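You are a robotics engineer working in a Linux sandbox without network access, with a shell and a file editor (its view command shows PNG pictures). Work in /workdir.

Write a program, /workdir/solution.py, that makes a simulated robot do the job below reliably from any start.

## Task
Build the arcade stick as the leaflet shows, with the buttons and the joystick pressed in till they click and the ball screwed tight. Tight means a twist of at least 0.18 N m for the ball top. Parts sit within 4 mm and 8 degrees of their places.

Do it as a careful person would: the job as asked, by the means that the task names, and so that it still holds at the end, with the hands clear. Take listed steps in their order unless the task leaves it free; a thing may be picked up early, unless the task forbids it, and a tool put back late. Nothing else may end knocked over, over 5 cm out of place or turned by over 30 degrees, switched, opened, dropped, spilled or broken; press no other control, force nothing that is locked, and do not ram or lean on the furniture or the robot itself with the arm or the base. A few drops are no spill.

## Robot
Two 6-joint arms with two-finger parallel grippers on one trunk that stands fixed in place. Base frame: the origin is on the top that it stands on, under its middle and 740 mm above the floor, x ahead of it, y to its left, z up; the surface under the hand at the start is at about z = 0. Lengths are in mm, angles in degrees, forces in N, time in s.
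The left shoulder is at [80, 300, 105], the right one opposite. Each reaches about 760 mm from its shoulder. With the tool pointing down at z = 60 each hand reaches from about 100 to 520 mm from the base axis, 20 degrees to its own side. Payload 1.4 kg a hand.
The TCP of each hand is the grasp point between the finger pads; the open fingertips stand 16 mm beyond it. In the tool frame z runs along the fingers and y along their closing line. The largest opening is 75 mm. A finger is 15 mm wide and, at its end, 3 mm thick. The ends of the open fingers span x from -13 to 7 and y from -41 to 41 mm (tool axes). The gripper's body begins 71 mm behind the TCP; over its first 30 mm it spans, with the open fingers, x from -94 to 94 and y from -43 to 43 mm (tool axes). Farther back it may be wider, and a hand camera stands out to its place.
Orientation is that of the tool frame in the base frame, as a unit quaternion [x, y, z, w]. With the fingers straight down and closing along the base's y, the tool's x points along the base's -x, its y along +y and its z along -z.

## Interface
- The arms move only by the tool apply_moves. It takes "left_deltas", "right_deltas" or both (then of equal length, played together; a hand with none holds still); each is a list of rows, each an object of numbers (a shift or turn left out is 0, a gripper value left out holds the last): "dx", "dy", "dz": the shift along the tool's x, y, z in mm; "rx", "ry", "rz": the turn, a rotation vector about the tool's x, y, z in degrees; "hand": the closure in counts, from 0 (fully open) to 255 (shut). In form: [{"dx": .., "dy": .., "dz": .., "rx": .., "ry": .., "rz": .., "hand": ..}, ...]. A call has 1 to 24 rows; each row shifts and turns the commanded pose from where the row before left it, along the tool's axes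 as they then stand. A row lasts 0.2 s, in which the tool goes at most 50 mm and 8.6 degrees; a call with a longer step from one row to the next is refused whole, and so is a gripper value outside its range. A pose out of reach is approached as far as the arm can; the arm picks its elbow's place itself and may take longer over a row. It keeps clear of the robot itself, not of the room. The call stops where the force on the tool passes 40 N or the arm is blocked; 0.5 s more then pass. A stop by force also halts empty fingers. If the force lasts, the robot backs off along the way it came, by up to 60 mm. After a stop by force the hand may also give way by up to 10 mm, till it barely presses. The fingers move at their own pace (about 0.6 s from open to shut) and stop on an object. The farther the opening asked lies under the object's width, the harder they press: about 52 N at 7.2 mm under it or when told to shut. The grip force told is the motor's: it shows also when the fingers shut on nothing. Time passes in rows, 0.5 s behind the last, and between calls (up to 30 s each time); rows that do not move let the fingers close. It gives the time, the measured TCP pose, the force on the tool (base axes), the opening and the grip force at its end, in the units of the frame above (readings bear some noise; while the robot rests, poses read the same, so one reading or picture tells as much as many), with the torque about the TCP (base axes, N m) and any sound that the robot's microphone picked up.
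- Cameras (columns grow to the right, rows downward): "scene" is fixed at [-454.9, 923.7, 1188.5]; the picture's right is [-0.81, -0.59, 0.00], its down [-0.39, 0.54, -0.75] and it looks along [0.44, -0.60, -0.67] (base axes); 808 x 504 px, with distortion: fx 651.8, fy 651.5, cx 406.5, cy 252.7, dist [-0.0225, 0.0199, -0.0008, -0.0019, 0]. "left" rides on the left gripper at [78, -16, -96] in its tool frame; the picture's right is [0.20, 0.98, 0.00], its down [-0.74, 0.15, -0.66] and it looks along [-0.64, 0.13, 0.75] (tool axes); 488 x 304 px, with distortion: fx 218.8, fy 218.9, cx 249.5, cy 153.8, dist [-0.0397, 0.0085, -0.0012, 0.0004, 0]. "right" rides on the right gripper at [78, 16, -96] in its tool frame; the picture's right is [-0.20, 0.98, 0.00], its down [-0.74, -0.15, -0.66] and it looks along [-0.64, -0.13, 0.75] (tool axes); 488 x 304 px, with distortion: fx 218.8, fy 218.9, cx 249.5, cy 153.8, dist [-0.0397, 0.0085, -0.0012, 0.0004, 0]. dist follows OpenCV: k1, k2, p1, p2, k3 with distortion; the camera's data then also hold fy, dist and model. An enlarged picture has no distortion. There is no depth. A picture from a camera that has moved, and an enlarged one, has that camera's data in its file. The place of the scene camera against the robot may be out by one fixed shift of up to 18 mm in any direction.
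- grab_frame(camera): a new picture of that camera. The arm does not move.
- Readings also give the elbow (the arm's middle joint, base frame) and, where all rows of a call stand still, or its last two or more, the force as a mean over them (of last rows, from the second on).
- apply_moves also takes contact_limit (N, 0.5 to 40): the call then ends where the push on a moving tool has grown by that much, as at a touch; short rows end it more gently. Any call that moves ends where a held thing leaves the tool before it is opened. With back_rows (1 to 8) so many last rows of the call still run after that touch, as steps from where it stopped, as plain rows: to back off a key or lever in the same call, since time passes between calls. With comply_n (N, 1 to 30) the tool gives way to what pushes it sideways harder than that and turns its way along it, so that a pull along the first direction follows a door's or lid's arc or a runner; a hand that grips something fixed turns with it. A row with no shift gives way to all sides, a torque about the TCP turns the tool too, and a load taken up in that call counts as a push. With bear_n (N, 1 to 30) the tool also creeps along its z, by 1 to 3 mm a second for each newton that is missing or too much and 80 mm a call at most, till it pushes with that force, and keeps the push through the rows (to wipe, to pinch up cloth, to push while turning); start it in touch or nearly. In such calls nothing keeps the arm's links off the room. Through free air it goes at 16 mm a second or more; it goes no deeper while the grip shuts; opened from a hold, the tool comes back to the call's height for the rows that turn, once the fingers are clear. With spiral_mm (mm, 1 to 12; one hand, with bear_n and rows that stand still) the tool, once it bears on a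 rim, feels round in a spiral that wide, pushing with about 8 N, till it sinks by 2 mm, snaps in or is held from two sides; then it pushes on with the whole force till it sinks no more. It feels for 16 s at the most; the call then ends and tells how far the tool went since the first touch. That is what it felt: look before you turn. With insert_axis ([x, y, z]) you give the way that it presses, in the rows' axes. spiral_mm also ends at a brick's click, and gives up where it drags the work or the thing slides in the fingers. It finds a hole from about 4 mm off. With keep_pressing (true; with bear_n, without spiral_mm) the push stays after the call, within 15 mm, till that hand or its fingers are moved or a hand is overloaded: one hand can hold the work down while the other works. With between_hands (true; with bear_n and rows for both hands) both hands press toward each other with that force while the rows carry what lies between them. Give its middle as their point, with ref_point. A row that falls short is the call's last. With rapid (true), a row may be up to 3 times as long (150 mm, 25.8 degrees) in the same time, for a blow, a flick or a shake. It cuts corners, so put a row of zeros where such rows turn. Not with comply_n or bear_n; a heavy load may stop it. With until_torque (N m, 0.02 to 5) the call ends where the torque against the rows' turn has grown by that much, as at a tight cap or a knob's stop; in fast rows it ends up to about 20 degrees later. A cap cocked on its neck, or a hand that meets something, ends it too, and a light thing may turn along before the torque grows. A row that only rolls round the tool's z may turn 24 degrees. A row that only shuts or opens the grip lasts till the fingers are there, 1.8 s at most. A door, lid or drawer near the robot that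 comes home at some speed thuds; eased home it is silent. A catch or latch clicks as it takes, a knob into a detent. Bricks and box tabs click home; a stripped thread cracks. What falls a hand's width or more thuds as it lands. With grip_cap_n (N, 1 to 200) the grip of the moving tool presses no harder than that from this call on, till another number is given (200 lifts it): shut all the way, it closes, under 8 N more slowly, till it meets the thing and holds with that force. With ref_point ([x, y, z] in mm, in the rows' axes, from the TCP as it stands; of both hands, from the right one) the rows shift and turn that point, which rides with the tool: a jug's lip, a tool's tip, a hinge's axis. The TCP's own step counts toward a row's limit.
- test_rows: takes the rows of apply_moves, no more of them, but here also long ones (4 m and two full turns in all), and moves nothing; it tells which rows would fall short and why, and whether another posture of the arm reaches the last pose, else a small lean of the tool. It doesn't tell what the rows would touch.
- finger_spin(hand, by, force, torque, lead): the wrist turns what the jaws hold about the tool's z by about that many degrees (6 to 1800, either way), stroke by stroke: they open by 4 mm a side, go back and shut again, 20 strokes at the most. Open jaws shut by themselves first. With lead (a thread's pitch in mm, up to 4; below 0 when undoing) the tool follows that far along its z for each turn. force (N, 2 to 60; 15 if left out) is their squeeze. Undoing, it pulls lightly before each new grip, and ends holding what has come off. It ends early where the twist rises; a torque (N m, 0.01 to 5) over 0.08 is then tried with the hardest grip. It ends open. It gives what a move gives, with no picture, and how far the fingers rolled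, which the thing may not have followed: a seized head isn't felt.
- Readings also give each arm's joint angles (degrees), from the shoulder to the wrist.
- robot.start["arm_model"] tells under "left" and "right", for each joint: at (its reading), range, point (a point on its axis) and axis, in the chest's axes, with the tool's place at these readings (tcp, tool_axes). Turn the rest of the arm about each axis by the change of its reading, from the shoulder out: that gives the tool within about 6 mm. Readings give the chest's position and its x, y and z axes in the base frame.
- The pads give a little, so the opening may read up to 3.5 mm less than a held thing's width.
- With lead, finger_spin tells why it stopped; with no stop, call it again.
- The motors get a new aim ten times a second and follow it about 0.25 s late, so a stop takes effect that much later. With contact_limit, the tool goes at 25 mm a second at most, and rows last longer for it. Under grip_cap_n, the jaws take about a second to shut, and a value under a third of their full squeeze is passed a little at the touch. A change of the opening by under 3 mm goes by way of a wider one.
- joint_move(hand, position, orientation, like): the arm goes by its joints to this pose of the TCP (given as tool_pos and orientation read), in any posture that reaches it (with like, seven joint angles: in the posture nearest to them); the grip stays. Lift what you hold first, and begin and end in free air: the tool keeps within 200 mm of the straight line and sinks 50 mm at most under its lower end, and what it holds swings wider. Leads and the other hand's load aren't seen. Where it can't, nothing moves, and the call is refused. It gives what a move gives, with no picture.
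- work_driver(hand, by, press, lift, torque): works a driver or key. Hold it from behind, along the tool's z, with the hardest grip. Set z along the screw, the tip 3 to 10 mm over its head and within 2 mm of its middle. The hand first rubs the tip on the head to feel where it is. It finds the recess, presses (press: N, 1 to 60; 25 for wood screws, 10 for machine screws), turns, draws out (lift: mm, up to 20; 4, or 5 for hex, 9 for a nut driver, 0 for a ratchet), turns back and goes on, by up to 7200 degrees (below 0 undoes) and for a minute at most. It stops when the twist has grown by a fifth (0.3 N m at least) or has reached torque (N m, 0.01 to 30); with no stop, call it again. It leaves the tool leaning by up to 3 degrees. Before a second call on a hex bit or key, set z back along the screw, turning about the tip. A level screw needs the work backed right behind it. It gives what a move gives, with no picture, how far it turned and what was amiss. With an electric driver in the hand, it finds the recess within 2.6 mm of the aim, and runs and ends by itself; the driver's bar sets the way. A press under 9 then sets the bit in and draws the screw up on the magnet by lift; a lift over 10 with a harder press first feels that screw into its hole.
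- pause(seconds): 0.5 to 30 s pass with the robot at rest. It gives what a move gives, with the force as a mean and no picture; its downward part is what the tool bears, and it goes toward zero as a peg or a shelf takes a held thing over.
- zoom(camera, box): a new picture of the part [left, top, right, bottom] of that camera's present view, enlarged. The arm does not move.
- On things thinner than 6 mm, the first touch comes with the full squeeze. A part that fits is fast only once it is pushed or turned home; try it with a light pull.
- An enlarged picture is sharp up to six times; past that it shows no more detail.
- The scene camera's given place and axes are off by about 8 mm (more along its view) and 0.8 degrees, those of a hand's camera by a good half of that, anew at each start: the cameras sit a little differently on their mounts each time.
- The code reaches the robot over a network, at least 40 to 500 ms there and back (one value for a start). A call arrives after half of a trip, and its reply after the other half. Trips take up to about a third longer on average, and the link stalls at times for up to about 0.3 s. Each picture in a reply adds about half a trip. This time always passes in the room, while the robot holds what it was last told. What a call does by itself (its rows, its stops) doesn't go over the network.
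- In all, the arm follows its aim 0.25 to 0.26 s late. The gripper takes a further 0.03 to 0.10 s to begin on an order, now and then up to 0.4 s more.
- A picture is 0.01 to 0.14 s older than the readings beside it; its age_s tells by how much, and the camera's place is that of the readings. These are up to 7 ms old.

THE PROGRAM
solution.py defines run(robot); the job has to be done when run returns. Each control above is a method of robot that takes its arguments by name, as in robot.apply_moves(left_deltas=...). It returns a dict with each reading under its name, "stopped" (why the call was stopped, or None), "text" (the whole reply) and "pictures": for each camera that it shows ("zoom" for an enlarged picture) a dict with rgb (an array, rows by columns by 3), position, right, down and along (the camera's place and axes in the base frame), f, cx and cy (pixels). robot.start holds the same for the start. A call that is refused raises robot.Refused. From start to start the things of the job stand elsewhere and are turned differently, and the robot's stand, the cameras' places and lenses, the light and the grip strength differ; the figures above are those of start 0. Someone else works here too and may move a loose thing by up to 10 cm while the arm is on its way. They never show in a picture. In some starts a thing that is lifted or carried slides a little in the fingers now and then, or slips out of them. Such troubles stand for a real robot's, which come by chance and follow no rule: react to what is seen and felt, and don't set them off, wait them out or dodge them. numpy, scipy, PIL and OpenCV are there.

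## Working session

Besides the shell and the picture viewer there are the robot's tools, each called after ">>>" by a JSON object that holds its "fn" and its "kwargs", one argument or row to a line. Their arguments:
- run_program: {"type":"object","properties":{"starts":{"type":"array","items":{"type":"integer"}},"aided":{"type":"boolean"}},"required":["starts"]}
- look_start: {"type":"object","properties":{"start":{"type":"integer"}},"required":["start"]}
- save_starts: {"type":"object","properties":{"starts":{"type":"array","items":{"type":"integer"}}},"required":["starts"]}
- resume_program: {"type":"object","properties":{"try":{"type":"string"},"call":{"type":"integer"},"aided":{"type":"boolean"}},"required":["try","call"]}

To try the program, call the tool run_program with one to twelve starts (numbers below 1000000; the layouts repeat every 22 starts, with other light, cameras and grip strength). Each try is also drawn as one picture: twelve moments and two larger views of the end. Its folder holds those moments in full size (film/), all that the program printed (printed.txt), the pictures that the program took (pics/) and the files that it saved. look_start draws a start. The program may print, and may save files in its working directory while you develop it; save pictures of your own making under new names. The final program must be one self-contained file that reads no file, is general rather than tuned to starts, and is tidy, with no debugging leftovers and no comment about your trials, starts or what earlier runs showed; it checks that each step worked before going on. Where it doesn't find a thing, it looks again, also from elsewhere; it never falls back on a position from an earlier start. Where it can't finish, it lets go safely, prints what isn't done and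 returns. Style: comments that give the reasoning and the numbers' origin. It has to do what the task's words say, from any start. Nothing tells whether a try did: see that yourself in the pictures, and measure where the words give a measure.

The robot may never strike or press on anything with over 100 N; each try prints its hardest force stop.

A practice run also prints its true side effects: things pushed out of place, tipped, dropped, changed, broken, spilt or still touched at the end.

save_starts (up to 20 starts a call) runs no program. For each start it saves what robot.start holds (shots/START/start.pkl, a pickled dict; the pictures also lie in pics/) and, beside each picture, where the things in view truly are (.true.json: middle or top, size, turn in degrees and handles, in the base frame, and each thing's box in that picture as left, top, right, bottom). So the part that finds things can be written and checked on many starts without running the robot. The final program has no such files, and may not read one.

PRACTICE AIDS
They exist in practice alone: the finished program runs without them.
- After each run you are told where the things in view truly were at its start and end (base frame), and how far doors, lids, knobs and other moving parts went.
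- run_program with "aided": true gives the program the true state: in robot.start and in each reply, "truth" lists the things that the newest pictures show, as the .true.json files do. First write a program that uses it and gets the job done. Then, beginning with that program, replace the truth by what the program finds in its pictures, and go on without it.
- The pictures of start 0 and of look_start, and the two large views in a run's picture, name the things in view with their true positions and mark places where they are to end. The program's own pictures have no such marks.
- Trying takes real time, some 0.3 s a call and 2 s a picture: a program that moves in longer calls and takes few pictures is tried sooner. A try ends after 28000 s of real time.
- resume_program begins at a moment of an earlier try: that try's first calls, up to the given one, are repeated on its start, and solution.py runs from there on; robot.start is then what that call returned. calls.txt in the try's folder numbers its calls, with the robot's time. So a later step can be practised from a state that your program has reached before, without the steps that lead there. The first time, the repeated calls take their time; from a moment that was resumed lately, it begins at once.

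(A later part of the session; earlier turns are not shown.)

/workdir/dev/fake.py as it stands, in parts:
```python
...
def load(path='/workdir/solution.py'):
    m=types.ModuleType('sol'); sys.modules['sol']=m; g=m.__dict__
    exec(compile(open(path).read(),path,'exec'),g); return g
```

View /workdir/start0/pics/000_scene.png

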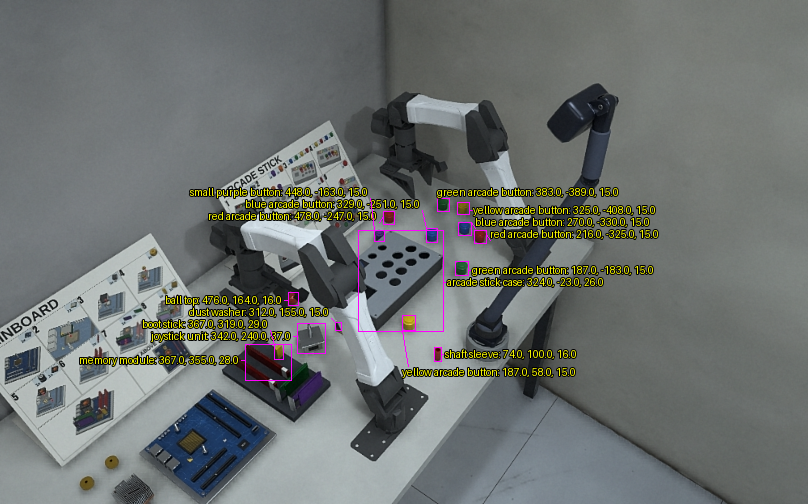

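```bash
cd /workdir; cut -c1-200 runs/019_start1/printed.txt | head -120; echo; cut -c1-170 runs/017_start1/printed.txt | sed -n 1,70p
```

```text
--- dust washer left
 690.3 [388] part support 0.98 n 47 moved [-0.06  1.33 -0.92  0.01  0.19  0.  ]
 700.6 [392] held support 0.95 n 39 moved [1.3  0.34 0.88 0.54 0.08 0.  ]
 700.6 [392] case support 0.92 n 406 moved [-0.3  -0.29 -0.95  0.29 -0.41 -0.11]
 703.3 [394] held support 0.87 n 52 moved [ 0.2   0.31 -0.44  0.26 -0.6   0.01]
 703.3 [394] case support 0.94 n 415 moved [ 1.12 -0.51  2.32 -0.26  0.17  0.2 ]
 703.3 [394] seen [-0.48  1.14 46.44  0.83  0.01  0.07] F [ 3.3 -0.8  1.5]
 703.3 [394] trimmed [-0.48  1.14 46.44  0.83  0.01  0.07] F [ 3.3 -0.8  1.5]
 706.5 [396] sunk [-2.23  0.99 32.01 -0.17  2.48  0.06] F [-2.01  1.16 -0.9 ]
      true  dust washer [314.0, 61.0, 89.0] -58.0 2 [87.0, 91.0]
      true let go dust washer [314.0, 62.0, 55.0] -58.0 0 [54.0, 56.0]
--- shaft sleeve left
 719.6 [402] part support 0.67 n 20 moved [-0.06  0.22 -0.71  0.16  0.07 -0.  ]
 737.4 [411] held support 1.00 n 20 moved [-0.38  0.21 -1.93  0.11  0.09  0.01]
 737.4 [411] case support 0.94 n 479 moved [ 1.05  0.99  1.26 -0.15  0.26  0.38]
 740.0 [413] held support 1.00 n 32 moved [ 0.16  0.1  -0.2   0.81  1.01  0.03]
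 740.0 [413] case support 0.87 n 605 moved [-0.24  0.46 -0.32  0.08  0.3  -0.13]
 740.0 [413] seen [ 0.22  0.96 45.37  0.56 -1.52 -0.05] F [ 2.5 -2.8  1.7]
 743.2 [415] trimmed [-0.4   0.95 45.08  0.59 -1.44 -0.13] F [-0.38  0.36 -0.46]
 745.8 [417] sunk [ 0.03  0.91 30.17  1.33 -3.92 -0.08] F [-0.93  0.26  1.6 ]
      true  shaft sleeve [313.0, 61.0, 103.0] 124.0 3 [87.0, 119.0]
      true let go shaft sleeve [314.0, 61.0, 72.0] 125.0 0 [56.0, 87.0]
--- ball top left
 753.7 [422] part support 1.00 n 44 moved [ 2.07  1.4  -4.46  0.01 -0.01 -0.  ]
 763.1 [426] held support 0.94 n 32 moved [ 1.51 -1.57 -0.76  0.09  0.19 -0.01]
 763.1 [426] case support 0.90 n 399 moved [-0.48  0.83 -0.14  0.08  0.36 -0.2 ]
 765.7 [428] held support 0.87 n 46 moved [-0.22  0.52  0.8   0.13  0.07  0.  ]
 765.7 [428] case support 0.84 n 533 moved [-0.37 -0.27  0.26 -0.02 -0.23 -0.15]
 765.7 [428] seen [ 1.04  0.68 15.96 -0.13  0.34  0.15] F [ 2.5 -1.4  1.9]
 774.1 [434] trimmed [-1.23  1.27 13.14  0.05  1.38  0.22] F [-1.16  1.04 -0.34]
 776.7 [436] sunk [-1.35  1.45  8.52  0.25  2.22  0.21] F [-2.41  2.22  3.06]
      true  ball top [313.0, 64.0, 113.0] -29.0 2 [97.0, 130.0]
   [438] apply_moves: heard: thud
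      true let go ball top [310.0, 210.0, 17.0] 86.0 87 [-3.0, 38.0]
 788.4 [443] start [   0.86   -0.08   -0.9     0.      0.   -102.16] T [-0.01  0.01 -0.02] lag [ 0.02 -1.    0.01 -0.02  0.01  0.01] open 51.2 F [ 1.5  -0.81 -0.5 ]
 803.8 [446] turned [ 1.99  0.56  0.31  0.    0.   23.47] T [-0.05  0.02  0.05] lag [-0.17 -1.32  1.29 -0.81  0.56 -0.72] open 4.8 F [ 0.9 -1.3  1. ]
 816.8 [451] start [   0.3     0.39   -0.53    0.      0.   -102.11] T [-0.02 -0.05 -0.01] lag [ 0.03 -0.06  0.02  0.55  0.03  0.02] open 61.9 F [ 0.23 -0.03 -0.35]
 833.2 [454] turned [ 1.81  0.59 -0.4   0.    0.   23.73] T [-0.02  0.01  0.01] lag [-0.19 -1.21  1.   -0.49  0.04 -1.01] open 4.8 F [ 1.  -1.6  1.4]
 846.2 [459] start [   1.04    0.26    0.16    0.      0.   -101.94] T [ 0.02 -0.03 -0.03] lag [ 0.1   0.01 -0.04  0.55 -0.05  0.1 ] open 61.8 F [ 0.82 -0.3  -0.05]
 863.0 [462] turned [ 1.74  0.53  0.35  0.    0.   23.39] T [-0.05  0.04  0.01] lag [-0.23 -1.01  0.9  -0.44  0.45 -0.7 ] open 4.8 F [ 1.9 -2.3  0.9]
 876.1 [467] start [   0.09   -0.19   -0.56    0.      0.   -101.96] T [-0.03  0.03  0.03] lag [ 0.1  -0.01  0.    0.55  0.55  0.03] open 62.2 F [ 0.16 -0.18 -0.29]
 890.5 [470] turned [ 1.94  0.62 -0.21  0.    0.   23.86] T [-0.02  0.04  0.03] lag [-0.15 -1.24  1.07 -0.53 -0.5  -1.09] open 4.8 F [ 2.2 -1.6  0.1]
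 901.1 [473] start [   0.54   -0.08   -0.5     0.      0.   -102.26] T [0.01 0.07 0.02] lag [ 0.46 -1.18  0.99 -0.82  0.35  0.64] open 61.6 F [ 2.4 -1.2  0.9]
 917.3 [476] turned [ 1.7   0.44 -0.55  0.    0.   23.72] T [-0.01 -0.01 -0.02] lag [-0.11 -0.97  0.67 -0.13 -0.35 -0.92] open 4.9 F [ 1.7 -1.8  0.7]
 927.7 [479] start [   0.74    0.44   -0.41    0.      0.   -102.17] T [-0.03  0.01 -0.02] lag [ 0.55 -1.13  0.94 -0.76  0.35  0.65] open 61.6 F [ 2.1 -1.6 -0.1]
 944.6 [482] turned [ 1.48  0.35 -0.47  0.    0.   23.74] T [0.   0.   0.05] lag [-0.18 -1.06  0.81 -0.29 -0.45 -1.01] open 4.9 F [ 2.  -1.8  1.6]
 960.2 [489] start [   0.61   -0.16    0.01    0.      0.   -101.91] T [-0.01 -0.09 -0.01] lag [ 0.05  0.03  0.01 -0.03 -0.55  0.08] open 62.3 F [-0.11 -0.25 -0.23]
 975.8 [492] turned [ 2.09  0.49  0.34  0.    0.   23.26] T [0.06 0.02 0.06] lag [-0.16 -1.1   1.01 -0.52  0.46 -0.5 ] open 4.8 F [ 2.3 -2.1  0.2]
 988.7 [497] start [   0.88   -0.17   -0.31    0.      0.   -101.91] T [-0.02  0.    0.  ] lag [ 0.09 -0.08  0.03 -0.03  0.55  0.03] open 62.4 F [-0.1   0.22 -0.47]
1005.4 [500] turned [ 2.    0.6  -0.06  0.    0.   23.26] T [-0.04  0.    0.06] lag [-0.26 -1.12  0.91 -0.45  0.25 -0.6 ] open 4.8 F [ 0.3 -1.8  1.2]
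1018.4 [505] start [   0.3     0.25   -0.23    0.      0.   -102.12] T [-0.05  0.   -0.01] lag [ 0.06 -0.13  0.11 -0.07  0.55  0.02] open 62.4 F [ 0.03  0.12 -0.25]
1035.2 [508] turned [ 2.21  0.73  0.16  0.    0.   23.64] T [-0.02  0.02  0.06] lag [-0.19 -1.27  1.17 -0.65  0.36 -0.9 ] open 4.8 F [ 2.2 -1.2  1.1]
1048.2 [513] start [   0.14   -0.91   -0.24    0.      0.   -102.11] T [-0.03  0.01  0.01] lag [ 0.05 -0.04  0.02 -0.04  0.55  0.02] open 62.2 F [-0.24  0.15 -0.09]
1064.3 [516] turned [ 1.93  0.74  0.03  0.    0.   23.61] T [-0.02  0.05  0.04] lag [-0.23 -1.14  0.97 -0.49  0.33 -0.92] open 4.8 F [ 1.2 -2.6  1.4]
1077.3 [521] start [   0.5     0.1    -0.      0.      0.   -101.89] T [-0.03  0.02 -0.01] lag [ 0.02 -0.03  0.03 -0.05  0.55  0.  ] open 62.2 F [-0.08  0.12 -0.28]
1093.9 [524] turned [ 2.34  1.1   0.16  0.    0.   24.  ] T [-0.02  0.    0.05] lag [-0.1  -1.05  0.9  -0.35  0.46 -1.19] open 4.8 F [ 1.9 -2.2  0.5]
1107.2 [529] start [   0.29   -0.51    0.45    0.      0.   -101.88] T [-0.02  0.01 -0.01] lag [ 0.12 -0.   -0.01 -0.02  0.55  0.01] open 62.4 F [-0.28 -0.09 -0.5 ]
1123.6 [532] turned [ 1.96  0.56  0.63  0.    0.   23.55] T [-0.02  0.    0.02] lag [-0.23 -1.11  1.08 -0.58  0.36 -0.86] open 4.8 F [ 1.6 -1.6  2.2]
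1136.5 [537] start [   0.29   -0.26   -0.41    0.      0.   -102.09] T [-0.03 -0.02  0.03] lag [ 0.14  0.01 -0.03  0.55  0.55  0.08] open 62.4 F [ 0.22 -0.2  -0.47]
1152.6 [540] turned [ 2.1   0.86 -0.14  0.    0.   23.66] T [-0.05  0.01  0.04] lag [-0.05 -1.16  1.01 -0.52 -0.42 -0.78] open 4.8 F [ 2.6 -2.2  0.8]
1168.5 [547] start [   0.52    0.11   -0.32    0.      0.   -102.26] T [ 0.03 -0.04 -0.02] lag [ 0.12 -0.02  0.04 -0.04 -0.55  0.05] open 62.3 F [-0.34  0.04  0.07]
1182.9 [550] turned [ 2.3   0.94  0.38  0.    0.   23.51] T [-0.01 -0.02  0.  ] lag [-0.2  -1.    0.85 -0.36  0.25 -0.8 ] open 4.8 F [ 0.9 -1.8  0.8]
1205.3 [561] firm [   0.2     0.92    0.53    0.      0.   -107.16] T [ 0.01 -0.01  0.02] lag [ 0.03 -0.    0.04  0.39 -0.1   0.01] open 4.4 F [-0.04 -0.11 -0.2 ]
1207.8 [563] twist 0.1 [   0.33    0.9     0.6     0.      0.   -107.35] T [0.   0.01 0.13] lag [ 0.13  0.02 -0.01  0.08  0.02 -0.91] open 4.4 F [ 0.07 -0.7  -0.05]
1210.4 [565] twist 0.2 [   0.07    0.88    0.53    0.      0.   -108.22] T [0.   0.05 0.07] lag [ 0.04 -0.01  0.    0.11 -0.11 -0.86] open 4.4 F [ 0.62 -0.81  0.27]
1213.0 [567] twist 0.2 [   0.04    0.98    0.58    0.      0.   -109.03] T [0.   0.07 0.13] lag [ 0.24  0.01 -0.01  0.14 -0.02 -0.85] open 4.6 F [ 0.51 -0.7   0.28]
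1215.5 [569] twist 0.3 [  -0.17    0.75    0.5     0.      0.   -110.13] T [0.02 0.16 0.12] lag [ 0.06  0.   -0.02  0.18 -0.11 -1.23] open 4.3 F [ 0.84 -0.48  0.2 ]
1218.1 [571] twist 0.3 [  -0.31    0.75    0.58    0.      0.   -111.08] T [0.01 0.15 0.17] lag [ 0.26 -0.01  0.02  0.1  -0.02 -1.3 ] open 4.3 F [ 0.94 -0.47 -0.06]
1220.6 [573] twist 0.3 [  -0.31    0.51    0.37    0.      0.   -111.93] T [0.04 0.19 0.13] lag [ 0.1  -0.03 -0.02  0.17 -0.11 -1.47] open 4.3 F [ 0.96 -0.53 -0.02]
1223.2 [575] twist 0.4 [  -0.39    0.32    0.41    0.      0.   -113.11] T [0.   0.17 0.12] lag [ 0.3   0.03 -0.05  0.22 -0.04 -1.66] open 4.3 F [ 1.43 -0.37  0.5 ]
      true  arcade stick case [325.0, -27.0, 26.0] -89.0 0 [0.0, 52.0]
      true  ball top [310.0, 210.0, 17.0] 86.0 87 [-3.0, 38.0]
1226.4 [578] twist 0.4 [  -0.62    0.29    0.45    0.      0.   -114.64] T [0.   0.19 0.12] lag [ 0.3  -0.05  0.06  0.15 -0.07 -1.31] open 4.4 F [ 1.13  0.05 -0.02]
      true  arcade stick case [325.0, -27.0, 26.0] -89.0 0 [0.0, 52.0]
      true  ball top [310.0, 210.0, 17.0] 86.0 87 [-3.0, 38.0]
1229.5 [581] twist 0.4 [  -0.59    0.34    0.44    0.      0.   -116.14] T [0.01 0.24 0.1 ] lag [ 0.28  0.01 -0.01  0.24 -0.16 -1.35] open 4.4 F [ 1.1  -0.39 -0.04]
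      true  arcade stick case [325.0, -27.0, 26.0] -89.0 0 [0.0, 52.0]
      true  ball top [310.0, 210.0, 17.0] 86.0 87 [-3.0, 38.0]
1232.7 [584] twist 0.5 [  -0.76    0.33    0.38    0.      0.   -118.23] T [0.01 0.18 0.16] lag [ 0.38 -0.02 -0.    0.3  -0.11 -1.31] open 4.6 F [ 0.46 -0.07  0.32]
1235.2 [586] twist 0.5 [  -0.78    0.28    0.44    0.      0.   -120.61] T [0.03 0.2  0.12] lag [ 0.35 -0.04  0.05  0.34 -0.17 -1.03] open 4.6 F [ 0.93  0.19 -0.1 ]
1237.8 [588] twist 0.5 [  -0.74    0.17    0.52    0.      0.   -122.94] T [0.06 0.2  0.06] lag [ 0.35  0.04 -0.03  0.43 -0.15 -1.09] open 4.6 F [0.88 0.09 0.05]
1240.4 [590] twist 0.6 [  -0.87    0.12    0.51    0.      0.   -125.84] T [0.05 0.25 0.09] lag [ 0.43 -0.02  0.    0.45 -0.14 -1.08] open 4.6 F [ 1.47  0.07 -0.01]
1242.9 [592] twist 0.6 [  -0.94    0.12    0.51    0.      0.   -128.7 ] T [0.06 0.25 0.05] lag [ 0.41 -0.   -0.    0.46 -0.19 -1.13] open 4.6 F [ 1.32 -0.15  0.04]
1245.5 [594] twist 0.7 [  -0.9     0.25    0.44    0.      0.   -132.16] T [0.07 0.26 0.09] lag [ 0.44 -0.02  0.01  0.55 -0.31 -1.1 ] open 4.6 F [ 0.97 -0.47  0.04]
1248.0 [596] twist 0.7 [  -0.7     0.43    0.49    0.      0.   -135.25] T [0.08 0.26 0.04] lag [ 0.48 -0.01  0.02  0.48 -0.32 -1.45] open 4.7 F [ 1.39  0.01 -0.02]
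1250.5 [598] twist 0.8 [  -0.7     0.76    0.59    0.      0.   -139.02] T [0.15 0.29 0.15] lag [ 0.55  0.04 -0.02  0.58 -0.29 -1.34] open 4.7 F [ 1.67 -0.65  0.02]
      true  arcade stick case [325.0, -27.0, 26.0] -89.0 0 [0.0, 52.0]
      true  ball top [310.0, 210.0, 17.0] 86.0 87 [-3.0, 38.0]
1253.7 [601] twist 0.8 [  -0.39    0.97    0.6     0.      0.   -142.48] T [0.16 0.22 0.14] lag [ 0.51 -0.    0.01  0.56 -0.37 -1.65] open 4.6 F [ 1.33 -0.72  0.  ]
      true  arcade stick case [325.0, -27.0, 26.0] -89.0 0 [0.0, 52.0]
      true  ball top [310.0, 210.0, 17.0] 86.0 87 [-3.0, 38.0]
1256.9 [604] twist 1.0 [  -0.29    1.19    0.55    0.      0.   -147.28] T [0.21 0.23 0.14] lag [ 0.61 -0.05  0.05  0.68 -0.49 -1.52] open 4.7 F [ 1.77 -0.03  0.2 ]
1259.4 [606] twist 1.0 [   0.03    1.13    0.45    0.      0.   -152.17] T [0.15 0.21 0.1 ] lag [ 0.57 -0.02  0.01  0.79 -0.54 -1.44] open 4.8 F [ 1.15 -0.76 -0.35]
1262.0 [608] twist 1.2 [   0.16    1.16    0.45    0.      0.   -158.71] T [0.23 0.23 0.06] lag [ 0.58 -0.03  0.07  0.88 -0.76 -1.03] open 4.8 F [ 1.06 -0.39  0.03]
      true  arcade stick case [325.0, -27.0, 26.0] -89.0 0 [0.0, 52.0]
      true  ball top [310.0, 210.0, 17.0] 86.0 87 [-3.0, 38.0]
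1265.1 [611] twist 1.2 [   0.45    1.15    0.56    0.      0.   -164.91] T [0.19 0.2  0.11] lag [ 0.55  0.01  0.06  0.81 -0.88 -1.38] open 4.9 F [ 1.13 -0.33 -0.25]
      true  arcade stick case [325.0, -27.0, 26.0] -89.0 0 [0.0, 52.0]
      true  ball top [310.0, 210.0, 17.0] 86.0 87 [-3.0, 38.0]
1268.3 [614] twist 1.5 [   0.63    0.98    0.56    0.      0.   -172.92] T [0.25 0.18 0.18] lag [ 0.66 -0.01  0.04  0.97 -1.   -1.37] open 4.9 F [ 0.74 -0.56  0.14]
1270.9 [616] twist 1.5 [  0.92   0.82   0.63   0.     0.   178.68] T [0.28 0.11 0.11] lag [ 0.49  0.01  0.08  0.85 -1.32 -1.1 ] open 4.9 F [ 1.57 -0.89  0.39]
      true  arcade stick case [325.0, -27.0, 26.0] -89.0 0 [0.0, 52.0]
      true  ball top [310.0, 210.0, 17.0] 86.0 87 [-3.0, 38.0]

--- orange button right 2.49 yaw -109 -74 tilt 0
 101.9 [37] part support 0.95 n 36 moved [-1.01 -1.01 -2.29  0.15 -0.23  0.  ]
opening 26.0 56.2
 111.5 [41] held support 1.00 n 30 moved [-0.3   1.52 -1.2   0.98  0.26 -0.  ]
 111.5 [41] case support 0.91 n 302 moved [-0.13 -0.22  0.99  0.04  0.15  0.04]
 126.9 [52] trimmed [ 1.73 -0.93 25.95  0.33 -0.5  -0.5 ] F [-0.46 -0.23 -0.07]
 126.9 [53] held support 0.98 n 43 moved [-0.08 -0.3   0.77 -0.54 -0.2   0.  ]
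 126.9 [53] case support 0.90 n 375 moved [-0.06 -0.11  0.78  0.03 -0.06  0.03]
 126.9 [53] seen [ 1.33 -0.99 26.7   0.07 -0.03 -0.48] F [-0.46 -0.23 -0.07]
 135.1 [59] trimmed [ 0.71 -0.34 24.02  0.42  0.35 -0.49] F [0.28 0.52 0.1 ]
 137.7 [61] entered [-1.03 -0.18 14.94  0.82  1.73 -0.51] F [-1.92 -1.71 -0.6 ]
tips 13.860467215036483
 139.8 [62] down [-0.45 -0.04  9.5   0.35  0.55  0.13] F [2.7 3.3 1. ]
 145.4 [64] touch [-0.61 -0.79  2.31  0.    0.    0.  ] F [2.3 3.  2.2]
   [65] apply_moves: heard: snap
 147.1 [65] press 8 [-1.   -0.89 -0.62  0.    0.    0.  ] F [-0.6 -0.9  6.6]
--- purple button left 5.95 yaw 160 136 tilt 18
 156.3 [68] part support 0.93 n 40 moved [ 1.41  0.2  -1.51  0.01  0.03  0.  ]
opening 25.9 55.8
 174.0 [78] held support 0.92 n 22 moved [ 1.35 -0.45 -2.24 -0.12 -0.69  0.16]
 174.0 [78] case support 0.95 n 290 moved [ 0.15  1.53 -0.13  0.35  0.05  0.  ]
 190.7 [89] trimmed [-0.2   0.34 26.36  0.14  0.08 -0.16] F [ 0.24 -0.42  0.26]
 190.7 [90] held support 0.90 n 44 moved [-1.44  1.24  1.66  1.31  1.62 -0.1 ]
 190.7 [90] case support 0.91 n 291 moved [ 0.31  0.71 -0.9   0.3   0.03 -0.1 ]
 190.7 [90] seen [ 1.79 -1.4  28.69 -0.76 -1.86 -0.16] F [ 0.24 -0.42  0.26]
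 204.1 [100] trimmed [-0.05  0.03 23.84 -0.82 -1.94 -0.22] F [ 1.24 -1.42  0.02]
 204.1 [101] held support 0.90 n 46 moved [-1.21  1.07  1.45  0.75  1.09 -0.09]
 204.1 [101] case support 0.93 n 291 moved [ 0.08  0.71 -0.56  0.3   0.01 -0.17]
 204.1 [101] seen [-0.6  -0.01 23.27 -0.41 -1.3  -0.14] F [ 1.24 -1.42  0.02]
 217.5 [111] trimmed [-2.39  1.26 26.24 -0.   -0.75 -0.03] F [ 1.18 -1.1   0.85]
 217.5 [112] held support 0.90 n 45 moved [-1.24  1.18  1.46  1.15  1.36 -0.08]
 217.5 [112] case support 0.91 n 256 moved [-0.13  0.62 -0.75  0.34  0.11 -0.07]
 217.5 [112] seen [-2.43  1.16 26.61 -0.31 -1.   -0.11] F [ 1.18 -1.1   0.85]
 231.2 [122] trimmed [ 2.56 -2.06 22.47 -0.26 -1.06 -0.12] F [ 1.03 -1.    1.25]
 231.2 [123] held support 0.92 n 45 moved [-0.62  0.68  1.06  0.25  0.6  -0.09]
 231.2 [123] case support 0.90 n 269 moved [-0.23  0.49 -1.38  0.31  0.05 -0.07]
 231.2 [123] seen [ 1.77 -1.89 22.6   0.41 -0.16 -0.12] F [ 1.03 -1.    1.25]
 244.6 [133] trimmed [-0.1   0.06 23.36  1.07  0.13 -0.22] F [ 1.68 -1.67 -0.08]
 247.2 [135] entered [ 0.73 -0.56 21.37  0.87 -0.14 -0.22] F [-1.89  2.09 -0.23]
 247.2 [136] held support 0.94 n 48 moved [-0.79  0.79  1.17  0.79  1.38 -0.17]
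 247.2 [136] case support 0.90 n 268 moved [ 0.12  0.56 -1.45  0.3   0.07 -0.08]
 247.2 [136] blocked [ 1.25 -0.46 21.57  0.53 -1.01 -0.29] F [-1.89  2.09 -0.23]
tips 14.850411621992864
 252.9 [139] down [-0.35  0.08 19.72  0.88  0.33  0.22] F [ 2.  -3.3  1.8]
 258.6 [141] touch [-1.02  2.89  4.03  0.    0.    0.  ] F [ 3.2 -2.6  5.1]
   [142] apply_moves: heard: snap
 260.4 [142] press 8 [-0.89  3.99  1.89  0.    0.    0.  ] F [0.8 0.8 9.3]
--- red button right 2.8 yaw -84 -89 tilt 0
 270.0 [145] part support 0.95 n 41 moved [ 1.04  0.48 -1.52  0.22 -0.19 -0.  ]
opening 32.0 55.8
 282.2 [151] held support 0.89 n 32 moved [ 0.46  0.22  0.16  0.35 -0.56 -0.  ]
 282.2 [151] case support 0.96 n 318 moved [ 0.6  -0.51  0.6   0.24  0.25  0.01]
 292.6 [158] trimmed [ 0.17 -0.27 23.84  0.1   0.48 -0.13] F [ 0.71  0.52 -0.69]
 292.6 [159] held support 1.00 n 57 moved [-0.   -0.13  0.33 -0.71  0.33  0.01]
 292.6 [159] case support 0.91 n 437 moved [ 0.06 -0.68  0.66  0.08 -0.21  0.13]
 292.6 [159] seen [ 0.21 -0.87 24.18  0.9   1.01 -0.24] F [ 0.71  0.52 -0.69]
 298.3 [163] trimmed [ 0.29 -0.74 24.19  0.94  0.98 -0.24] F [ 0.64  0.51 -0.39]
 300.9 [165] entered [-0.53 -0.05 18.6   1.52  1.7  -0.25] F [-2.49 -2.23 -0.74]
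tips 14.374143686720041
 303.3 [166] down [ 0.65 -0.58 11.84 -0.   -0.1  -0.16] F [3.1 2.8 0.8]
 308.5 [168] touch [-0.47 -0.65  1.53  0.    0.    0.  ] F [1.7 0.6 2. ]
   [170] apply_moves: heard: snap
 312.1 [170] press 11 [-1.03 -0.08 -0.67  0.    0.    0.  ] F [-1.2 -1.8  9. ]
--- yellow button right 2.34 yaw 170 -134 tilt 0
 317.6 [172] part support 0.93 n 41 moved [-0.53 -0.09 -2.38 -0.04 -0.2   0.  ]
opening 32.2 55.7
 330.0 [178] held support 0.76 n 29 moved [ 1.11  0.64 -1.53 -0.4  -0.4  -0.01]
 330.0 [178] case support 0.91 n 343 moved [-0.13 -1.08  0.29  0.06 -0.24  0.05]
 335.2 [181] trimmed [ 0.84 -0.25 24.91 -0.06  0.22  0.03] F [-1.86 -1.22 -0.27]
 335.2 [182] held support 0.89 n 54 moved [-0.45 -0.25  0.93 -1.16  1.26  0.02]
```

```bash
cd /workdir; for r in runs/0*; do echo $r $(stat -c '%y' $r/solution.py | cut -c12-19) $(stat -c '%y' $r/printed.txt | cut -c12-19) $(stat -c '%y' $r/film.png | cut -c12-19) $(tail -1 $r/calls.txt | cut -c1-40) first pic $(ls -tr $r/pics 2>/dev/null| head -1) $(stat -c '%y' $r/pics/$(ls -tr $r/pics | head -1) | cut -c12-19); done; python3 - <<'E'
import pickle,glob,numpy as np
for s in range(22):
    st=pickle.load(open(f'shots/{s}/start.pkl','rb'))
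    p=st['pictures']['scene']; print(s,np.round(p['position']),np.round(p['along'],2),round(p['f']),p['rgb'].shape, st['pictures']['left']['rgb'].shape, round(st['pictures']['left']['f']))
st,calls=pickle.load(open('runs/019_start1/log.pkl','rb'))
import cv2
for n,k,r in calls:
    if n=='zoom': p=r['pictures']['zoom']; print(k, cv2.imdecode(p['rgb'],1).shape, p['f'])
E
```

```text
runs/002_start1 first pic 000_scene.png 00:00:00
runs/004_start1 15:29:48 15:30:04 00:00:00 8 5.9 s zoom first pic 009_zoom.png 00:00:00
runs/005_start11 15:31:15 15:31:16 00:00:00 8 2.4 s zoom first pic 008_zoom.png 00:00:00
runs/005_start7 15:31:15 15:31:16 00:00:00 7 3.0 s zoom first pic 007_zoom.png 00:00:00
runs/005_start8 15:31:17 15:31:18 00:00:00 8 6.0 s zoom first pic 009_zoom.png 00:00:00
runs/006_start1 15:33:34 15:34:28 00:00:00 44 47.5 s zoom first pic 052_zoom.png 00:00:00
runs/007_start1 15:37:13 15:37:13 00:00:00 120 206.0 s apply_moves first pic 146_left.png 00:00:00
runs/007_start10 15:37:13 15:37:14 00:00:00 120 182.7 s apply_moves first pic 144_left.png 00:00:00
runs/007_start15 15:37:14 15:37:14 00:00:00 120 163.2 s apply_moves first pic 141_left.png 00:00:00
runs/008_start7 15:48:44 15:49:10 00:00:00 61 55.0 s zoom first pic 069_zoom.png 00:00:00
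runs/009_start7 15:50:55 15:51:16 00:00:00 17 16.6 s zoom first pic 020_zoom.png 00:00:00
runs/010_start2 16:03:10 16:05:18 00:00:00 111 141.8 s apply_moves first pic 000_scene.png 00:00:00
runs/011_start1 16:19:45 16:21:32 00:00:00 111 139.3 s apply_moves first pic 000_scene.png 00:00:00
runs/012_start2 16:22:38 16:24:02 00:00:00 111 107.2 s apply_moves first pic 000_scene.png 00:00:00
runs/013_start1 17:21:10 17:24:10 00:00:00 79 169.1 s apply_moves first pic 081_zoom.png 00:00:00
runs/014_start1 17:26:21 17:27:33 00:00:00 64 73.7 s apply_moves first pic 000_scene.png 00:00:00
runs/015_start2 17:28:43 17:30:06 00:00:00 82 93.4 s apply_moves first pic 000_scene.png 00:00:00
runs/015_start23 17:28:45 17:30:12 00:00:00 82 96.3 s apply_moves first pic 000_scene.png 00:00:00
runs/016_start1 17:32:40 17:35:31 00:00:00 65 158.5 s apply_moves first pic 075_left.png 00:00:00
runs/017_start1 17:37:48 18:02:03 00:00:00 468 1065.5 s finger_spin first pic 509_zoom.png 00:00:00
runs/018_start1 18:16:01 18:34:19 00:00:00 512 1058.3 s apply_moves first pic 563_left.png 00:00:00
runs/019_start1 18:37:42 18:50:15 00:00:00 619 1276.4 s apply_moves first pic 678_left.png 00:00:00
0 [-455.  924. 1188.] [ 0.44 -0.6  -0.67] 652 (504, 808, 3) (304, 488, 3) 219
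1 [  59.  122. 1005.] [ 0.19 -0.22 -0.96] 589 (504, 808, 3) (304, 488, 3) 219
2 [ 64. 100. 996.] [ 0.23 -0.17 -0.96] 631 (504, 808, 3) (304, 488, 3) 219
3 [ -78.  204. 1370.] [ 0.25 -0.15 -0.96] 652 (504, 808, 3) (304, 488, 3) 219
4 [-79. 374. 956.] [ 0.28 -0.44 -0.85] 652 (504, 808, 3) (304, 488, 3) 219
5 [-90.  50. 972.] [ 0.36 -0.06 -0.93] 558 (504, 808, 3) (304, 488, 3) 219
6 [ -88.    5. 1424.] [ 0.3  -0.16 -0.94] 652 (504, 808, 3) (304, 488, 3) 219
7 [-283.  665.  377.] [ 0.57 -0.78 -0.24] 652 (504, 808, 3) (304, 488, 3) 219
8 [-378.  556.  377.] [ 0.65 -0.73 -0.23] 583 (504, 808, 3) (304, 488, 3) 219
9 [   5. -424. 1064.] [ 0.33  0.07 -0.94] 400 (504, 808, 3) (304, 488, 3) 219
10 [  60.  136. 1020.] [ 0.18 -0.16 -0.97] 583 (504, 808, 3) (304, 488, 3) 219
11 [-374.  511.  569.] [ 0.72 -0.55 -0.43] 652 (504, 808, 3) (304, 488, 3) 219
12 [ -10. 1133.  507.] [ 0.24 -0.92 -0.32] 652 (504, 808, 3) (304, 488, 3) 219
13 [ -84.  -13. 1034.] [ 0.35 -0.14 -0.93] 617 (504, 808, 3) (304, 488, 3) 219
14 [-575.  731.  603.] [ 0.68 -0.63 -0.38] 652 (504, 808, 3) (304, 488, 3) 219
15 [  86.   85. 1047.] [ 0.13 -0.13 -0.98] 528 (504, 808, 3) (304, 488, 3) 219
16 [ -84. 1064.  444.] [ 0.34 -0.9  -0.27] 652 (504, 808, 3) (304, 488, 3) 219
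17 [  55. -260. 1088.] [ 0.18 -0.01 -0.98] 541 (504, 808, 3) (304, 488, 3) 219
18 [ -81. -459. 1514.] [ 0.24  0.1  -0.97] 652 (504, 808, 3) (304, 488, 3) 219
19 [-472. 1376.  713.] [ 0.43 -0.84 -0.34] 652 (504, 808, 3) (304, 488, 3) 219
20 [ -93. -381. 1396.] [ 0.27  0.18 -0.95] 652 (504, 808, 3) (304, 488, 3) 219
21 [-799. 1277.  594.] [ 0.58 -0.77 -0.26] 652 (504, 808, 3) (304, 488, 3) 219
{'camera': 'left', 'box': [75, 27, 422, 244]} (308, 488, 3) 298.4
{'camera': 'left', 'box': [91, 13, 408, 212]} (308, 488, 3) 326.9
{'camera': 'left', 'box': [85, 25, 411, 229]} (308, 488, 3) 318.1stat: cannot statx 'runs/002_start1/solution.py': No such file or directory
stat: cannot statx 'runs/002_start1/printed.txt': No such file or directory
stat: cannot statx 'runs/002_start1/film.png': No such file or directory
tail: cannot open 'runs/002_start1/calls.txt' for reading: No such file or directory
```

```bash
cd /workdir; cut -c1-170 runs/017_start1/printed.txt | sed -n 70,230p | grep -v "support" | cut -c1-110; head -50 runs/017_start1/calls.txt | cut -c1-150
```

```text
 335.2 [182] seen [ 0.18  0.2  26.06  1.29  1.57  0.09] F [-1.86 -1.22 -0.27]
 346.0 [190] trimmed [ 0.99 -0.43 26.03  1.08  1.44  0.15] F [0.87 0.46 0.37]
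 348.6 [192] entered [ 0.27  0.72 17.31  2.18  2.4   0.11] F [-0.32 -0.66  0.29]
tips 16.11484049323157
 351.1 [193] down [0.14 0.19 7.75 0.06 0.41 0.09] F [2.8 2.7 0.3]
 356.6 [195] touch [-2.28 -1.29  2.68  0.    0.    0.  ] F [3.2 2.4 2.3]
   [196] apply_moves: heard: snap
 358.3 [196] press 8 [-2.64 -1.21  0.43  0.    0.    0.  ] F [ 0.4 -0.6  7.4]
--- green button right 2.25 yaw -173 -134 tilt 0
opening 32.0 55.4
 384.6 [211] trimmed [-0.3  -0.25 24.38  0.65  0.48  0.29] F [-0.14 -0.65 -0.51]
 384.6 [212] seen [-1.21 -0.26 23.57  2.69  0.45  0.3 ] F [-0.14 -0.65 -0.51]
 392.8 [218] trimmed [ 0.09 -0.77 24.04  2.51  0.12  0.34] F [1.28 1.24 0.13]
 395.3 [220] entered [ 0.07 -0.12 19.59  3.25  0.03  0.34] F [-0.39 -0.47  0.35]
 395.3 [221] blocked [-0.01  0.03 19.74  3.06  0.14  0.3 ] F [-0.39 -0.47  0.35]
 398.4 [223] trimmed [-0.31 -0.79 24.93  2.16  0.29  0.32] F [ 1.33  1.09 -0.46]
 401.0 [225] entered [-0.15  0.34 18.85  3.22  0.1   0.37] F [-1.53 -0.93  0.14]
tips 15.626104416943448
 403.6 [226] down [-0.69 -1.29 10.35  0.19  0.53  0.2 ] F [2.2 2.1 1.2]
 409.0 [228] touch [-0.33 -0.01  1.94  0.    0.    0.  ] F [0.9 0.4 2.6]
   [230] apply_moves: heard: snap
 412.4 [230] press 11 [-0.26 -0.11  0.24  0.    0.    0.  ] F [-0.6 -0.2 10.2]
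--- blue button right 2.29 yaw 156 -149 tilt 0
opening 32.0 55.8
 439.8 [245] trimmed [-0.86  0.35 24.79 -0.06 -0.45 -0.11] F [0.4  0.26 0.04]
 439.8 [246] seen [-0.94  0.31 24.28 -0.08 -2.84  0.04] F [0.4  0.26 0.04]
 439.8 [246] trimmed [-0.94  0.31 24.28 -0.08 -2.84  0.04] F [0.4  0.26 0.04]
 443.1 [248] entered [ 0.27  0.57 17.47 -0.04 -4.19  0.04] F [-0.79 -0.72  0.44]
tips 14.599729775571562
 445.6 [249] down [-0.67  0.02 10.56 -0.04  0.08 -0.32] F [2.8 1.8 1.3]
 451.1 [251] touch [-1.36 -0.51  1.81  0.    0.    0.  ] F [ 1.1 -0.3  2.7]
   [252] apply_moves: heard: snap
 452.8 [252] press 8 [-1.18 -0.75  0.34  0.    0.    0.  ] F [ 0.2 -0.1  5.6]
--- green button right 2.41 yaw -141 -119 tilt 0
opening 32.2 56.5
 483.1 [269] trimmed [-0.08  0.27 24.   -0.72  0.12  0.31] F [ 0.77  0.97 -0.47]
 483.1 [270] seen [ 0.11 -0.72 24.58 -1.49  1.1   0.16] F [ 0.77  0.97 -0.47]
 486.4 [272] trimmed [ 0.6  -0.   24.42 -1.31  1.01  0.17] F [0.49 0.23 0.24]
 489.0 [274] entered [-0.21 -0.87 18.42 -1.98  1.82  0.14] F [-0.99 -1.25  0.34]
tips 16.946514310570358
 491.5 [275] down [ 1.02 -0.4   8.47 -0.32 -0.18 -0.04] F [1.2 3.  0.6]
 496.5 [277] touch [-0.14 -0.42  2.75  0.    0.    0.  ] F [ 0.8 -0.2  1.4]
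   [278] apply_moves: heard: snap
 498.2 [278] press 8 [-0.35 -0.09  0.54  0.    0.    0.  ] F [-0.4  0.5  5.5]
--- blue button right 2.43 yaw -117 -134 tilt 0
opening 31.7 55.9
 525.7 [293] trimmed [ 0.19  0.57 25.4  -0.68 -0.21  0.18] F [ 0.46  0.19 -0.18]
 525.7 [294] seen [ 0.53  0.22 26.23 -1.43  0.14  0.15] F [ 0.46  0.19 -0.18]
 525.7 [294] trimmed [ 0.53  0.22 26.23 -1.43  0.14  0.15] F [ 0.46  0.19 -0.18]
 528.9 [296] entered [-0.56 -1.21 15.74 -3.05  1.07  0.12] F [-1.1  -1.09  0.11]
tips 13.307295190676642
 531.3 [297] down [ 0.45 -0.44 11.31 -0.22 -0.42  0.1 ] F [2.  2.1 0.2]
 536.8 [299] touch [-0.8  -0.58  1.64  0.    0.    0.  ] F [0.1 1.  3.1]
   [300] apply_moves: heard: snap
 538.6 [300] press 8 [-1.09 -0.41  0.25  0.    0.    0.  ] F [-1.6 -1.1  7.2]
--- red button right 4.73 yaw -139 -134 tilt 12
opening 32.0 56.1
 562.5 [311] trimmed [ 0.27  0.83 25.9  -0.07 -0.24 -0.04] F [0.1  0.18 0.38]
 562.5 [312] seen [ 0.16 -0.27 26.17 -1.03 -0.31 -0.21] F [0.1  0.18 0.38]
 573.2 [320] trimmed [-0.03  1.06 26.18 -0.78 -0.33 -0.15] F [ 0.05 -0.33 -0.01]
 575.9 [322] entered [ 0.06 -0.06 14.03 -2.97 -0.21 -0.14] F [-0.55 -0.75  0.19]
tips 15.037537110689945
 578.1 [323] down [ 0.83 -0.05  9.68 -0.31 -0.4   0.21] F [1.6 2.1 0.8]
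   [325] apply_moves: heard: snap
 583.5 [325] touch [-3.45 -2.28  2.46  0.    0.    0.  ] F [-0.2  1.8  6.1]
 592.1 [330] NO SNAP [-6.58 -3.23 -3.61  0.    0.    0.  ] F [ 0.5  0.8 25.3]
--- yellow button right 2.27 yaw -169 -134 tilt 0
opening 32.0 55.8
 616.2 [343] trimmed [-0.98  0.23 25.42  0.52 -0.06 -0.04] F [ 0.02 -0.34 -0.51]
 616.2 [344] seen [-0.32  0.08 26.93  0.32 -2.05 -0.16] F [ 0.02 -0.34 -0.51]
 622.0 [348] trimmed [-0.45 -0.15 25.29  0.23 -2.31 -0.15] F [ 1.2   0.68 -0.24]
 624.7 [350] entered [ 0.96 -0.34 16.38 -0.01 -4.26 -0.15] F [-0.71 -1.08 -0.08]
tips 12.817515908799779
 627.0 [351] down [-0.18  0.51 12.7   0.45  0.03  0.28] F [2.3 2.4 0.4]
 632.2 [353] touch [-0.69 -0.14  1.72  0.    0.    0.  ] F [-0.2  0.4  1.1]
   [354] apply_moves: heard: snap
 633.9 [354] press 8 [-1.05  0.42 -0.06  0.    0.    0.  ] F [ 0.1 -0.4  6.9]
--- joystick left 1.01 yaw -176 136 tilt 6
opening 7.9 56.2
 666.1 [372] trimmed [ 0.08 -0.01 29.78 -0.05 -0.79  0.23] F [-0.11  0.1  -1.61]
 666.1 [373] seen [-0.57 -0.7  30.68 -0.44  0.39  0.22] F [-0.11  0.1  -1.61]
 674.4 [379] trimmed [-0.9   0.58 30.48 -0.19  0.49  0.24] F [ 1.06 -0.83 -0.7 ]
 676.9 [381] entered [-1.52 -0.1  23.55 -1.02 -0.09  0.16] F [-1.09  1.16 -1.46]
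tips 37.80642594924651
 679.5 [382] down [-1.62 -0.17  1.78 -0.37  0.13 -0.56] F [ 2.7 -2.3 -1.1]
 681.2 [383] press 6 [-1.15 -0.51  0.41 -0.54  0.07 -0.51] F [-1.2  1.1  3.6]
   [384] apply_moves: heard: snap
 682.9 [384] press 12 [-1.13  0.39 -0.73 -0.41 -0.06 -0.66] F [-1.1  1.6 11. ]
--- dust washer left 3.41 yaw 155 -164 tilt 0
opening 37.8 15.7
 715.7 [403] trimmed [ 0.29  0.23 49.34 -0.51  0.12  0.03] F [ 1.55 -1.33 -0.19]
 715.7 [404] seen [-0.03 -0.72 48.08  0.27 -0.26 -0.16] F [ 1.55 -1.33 -0.19]
 721.5 [408] trimmed [-0.37  0.06 47.82  0.57 -0.12 -0.08] F [ 0.21 -0.22 -0.17]
 724.0 [410] entered [-0.88  0.11 40.58  0.09  1.1  -0.17] F [-1.3   0.91 -0.04]
tips -2.8751911293102523
 726.9 [411] down [-1.18 -2.51 27.22 -0.23 -1.57  0.06] F [ 0.4  0.2 10.2]
--- shaft sleeve left 2.38 yaw 93 136 tilt 6
opening 14.3 56.1
 765.7 [433] trimmed [-0.25 -0.55 44.4   0.67  0.03 -0.03] F [ 0.15 -0.27  0.24]
 765.7 [434] seen [-0.32  0.04 44.2   1.82  0.28  0.11] F [ 0.15 -0.27  0.24]
 765.7 [434] trimmed [-0.32  0.04 44.2   1.82  0.28  0.11] F [ 0.15 -0.27  0.24]
 769.0 [436] entered [-0.24  0.38 37.36  3.03  0.52  0.08] F [-0.96  0.82  0.17]
tips 16.062034369732935
 772.4 [437] down [-0.43  1.3  28.31 -2.12 -0.86  0.17] F [ 1.1  0.6 13.5]
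--- ball top left 0.92 yaw 168 136 tilt 6
opening 32.2 55.9
 805.9 [457] trimmed [-0.17 -0.68 13.    0.26  0.62 -0.12] F [ 0.62 -0.54  0.43]
1 0.3 s zoom
2 1.3 s zoom
3 3.0 s joint_move
4 6.0 s apply_moves
5 7.1 s joint_move
6 9.8 s apply_moves
7 14.0 s apply_moves
8 14.4 s grab_frame
9 20.4 s apply_moves
10 20.8 s grab_frame
11 27.5 s apply_moves
12 30.2 s apply_moves
13 30.6 s grab_frame
14 37.4 s apply_moves
15 40.7 s apply_moves
16 41.1 s grab_frame
17 46.6 s apply_moves
18 47.0 s grab_frame
19 52.0 s apply_moves
20 52.4 s grab_frame
21 58.5 s apply_moves
22 62.0 s apply_moves
23 62.4 s grab_frame
24 68.1 s apply_moves
25 68.5 s grab_frame
26 72.3 s apply_moves
27 72.7 s grab_frame
28 79.4 s apply_moves
29 82.7 s apply_moves
30 83.1 s grab_frame
31 89.7 s apply_moves
32 90.1 s grab_frame
33 94.6 s apply_moves
34 95.0 s grab_frame
35 98.0 s apply_moves
36 101.9 s apply_moves
37 102.3 s grab_frame
38 105.0 s apply_moves
39 107.3 s apply_moves
40 111.5 s apply_moves
41 111.9 s grab_frame
42 114.1 s apply_moves
43 115.2 s joint_move
44 116.7 s pause
45 117.8 s joint_move
46 119.2 s pause
47 120.3 s joint_move
48 121.7 s pause
49 122.8 s joint_move
50 124.3 s pause
```

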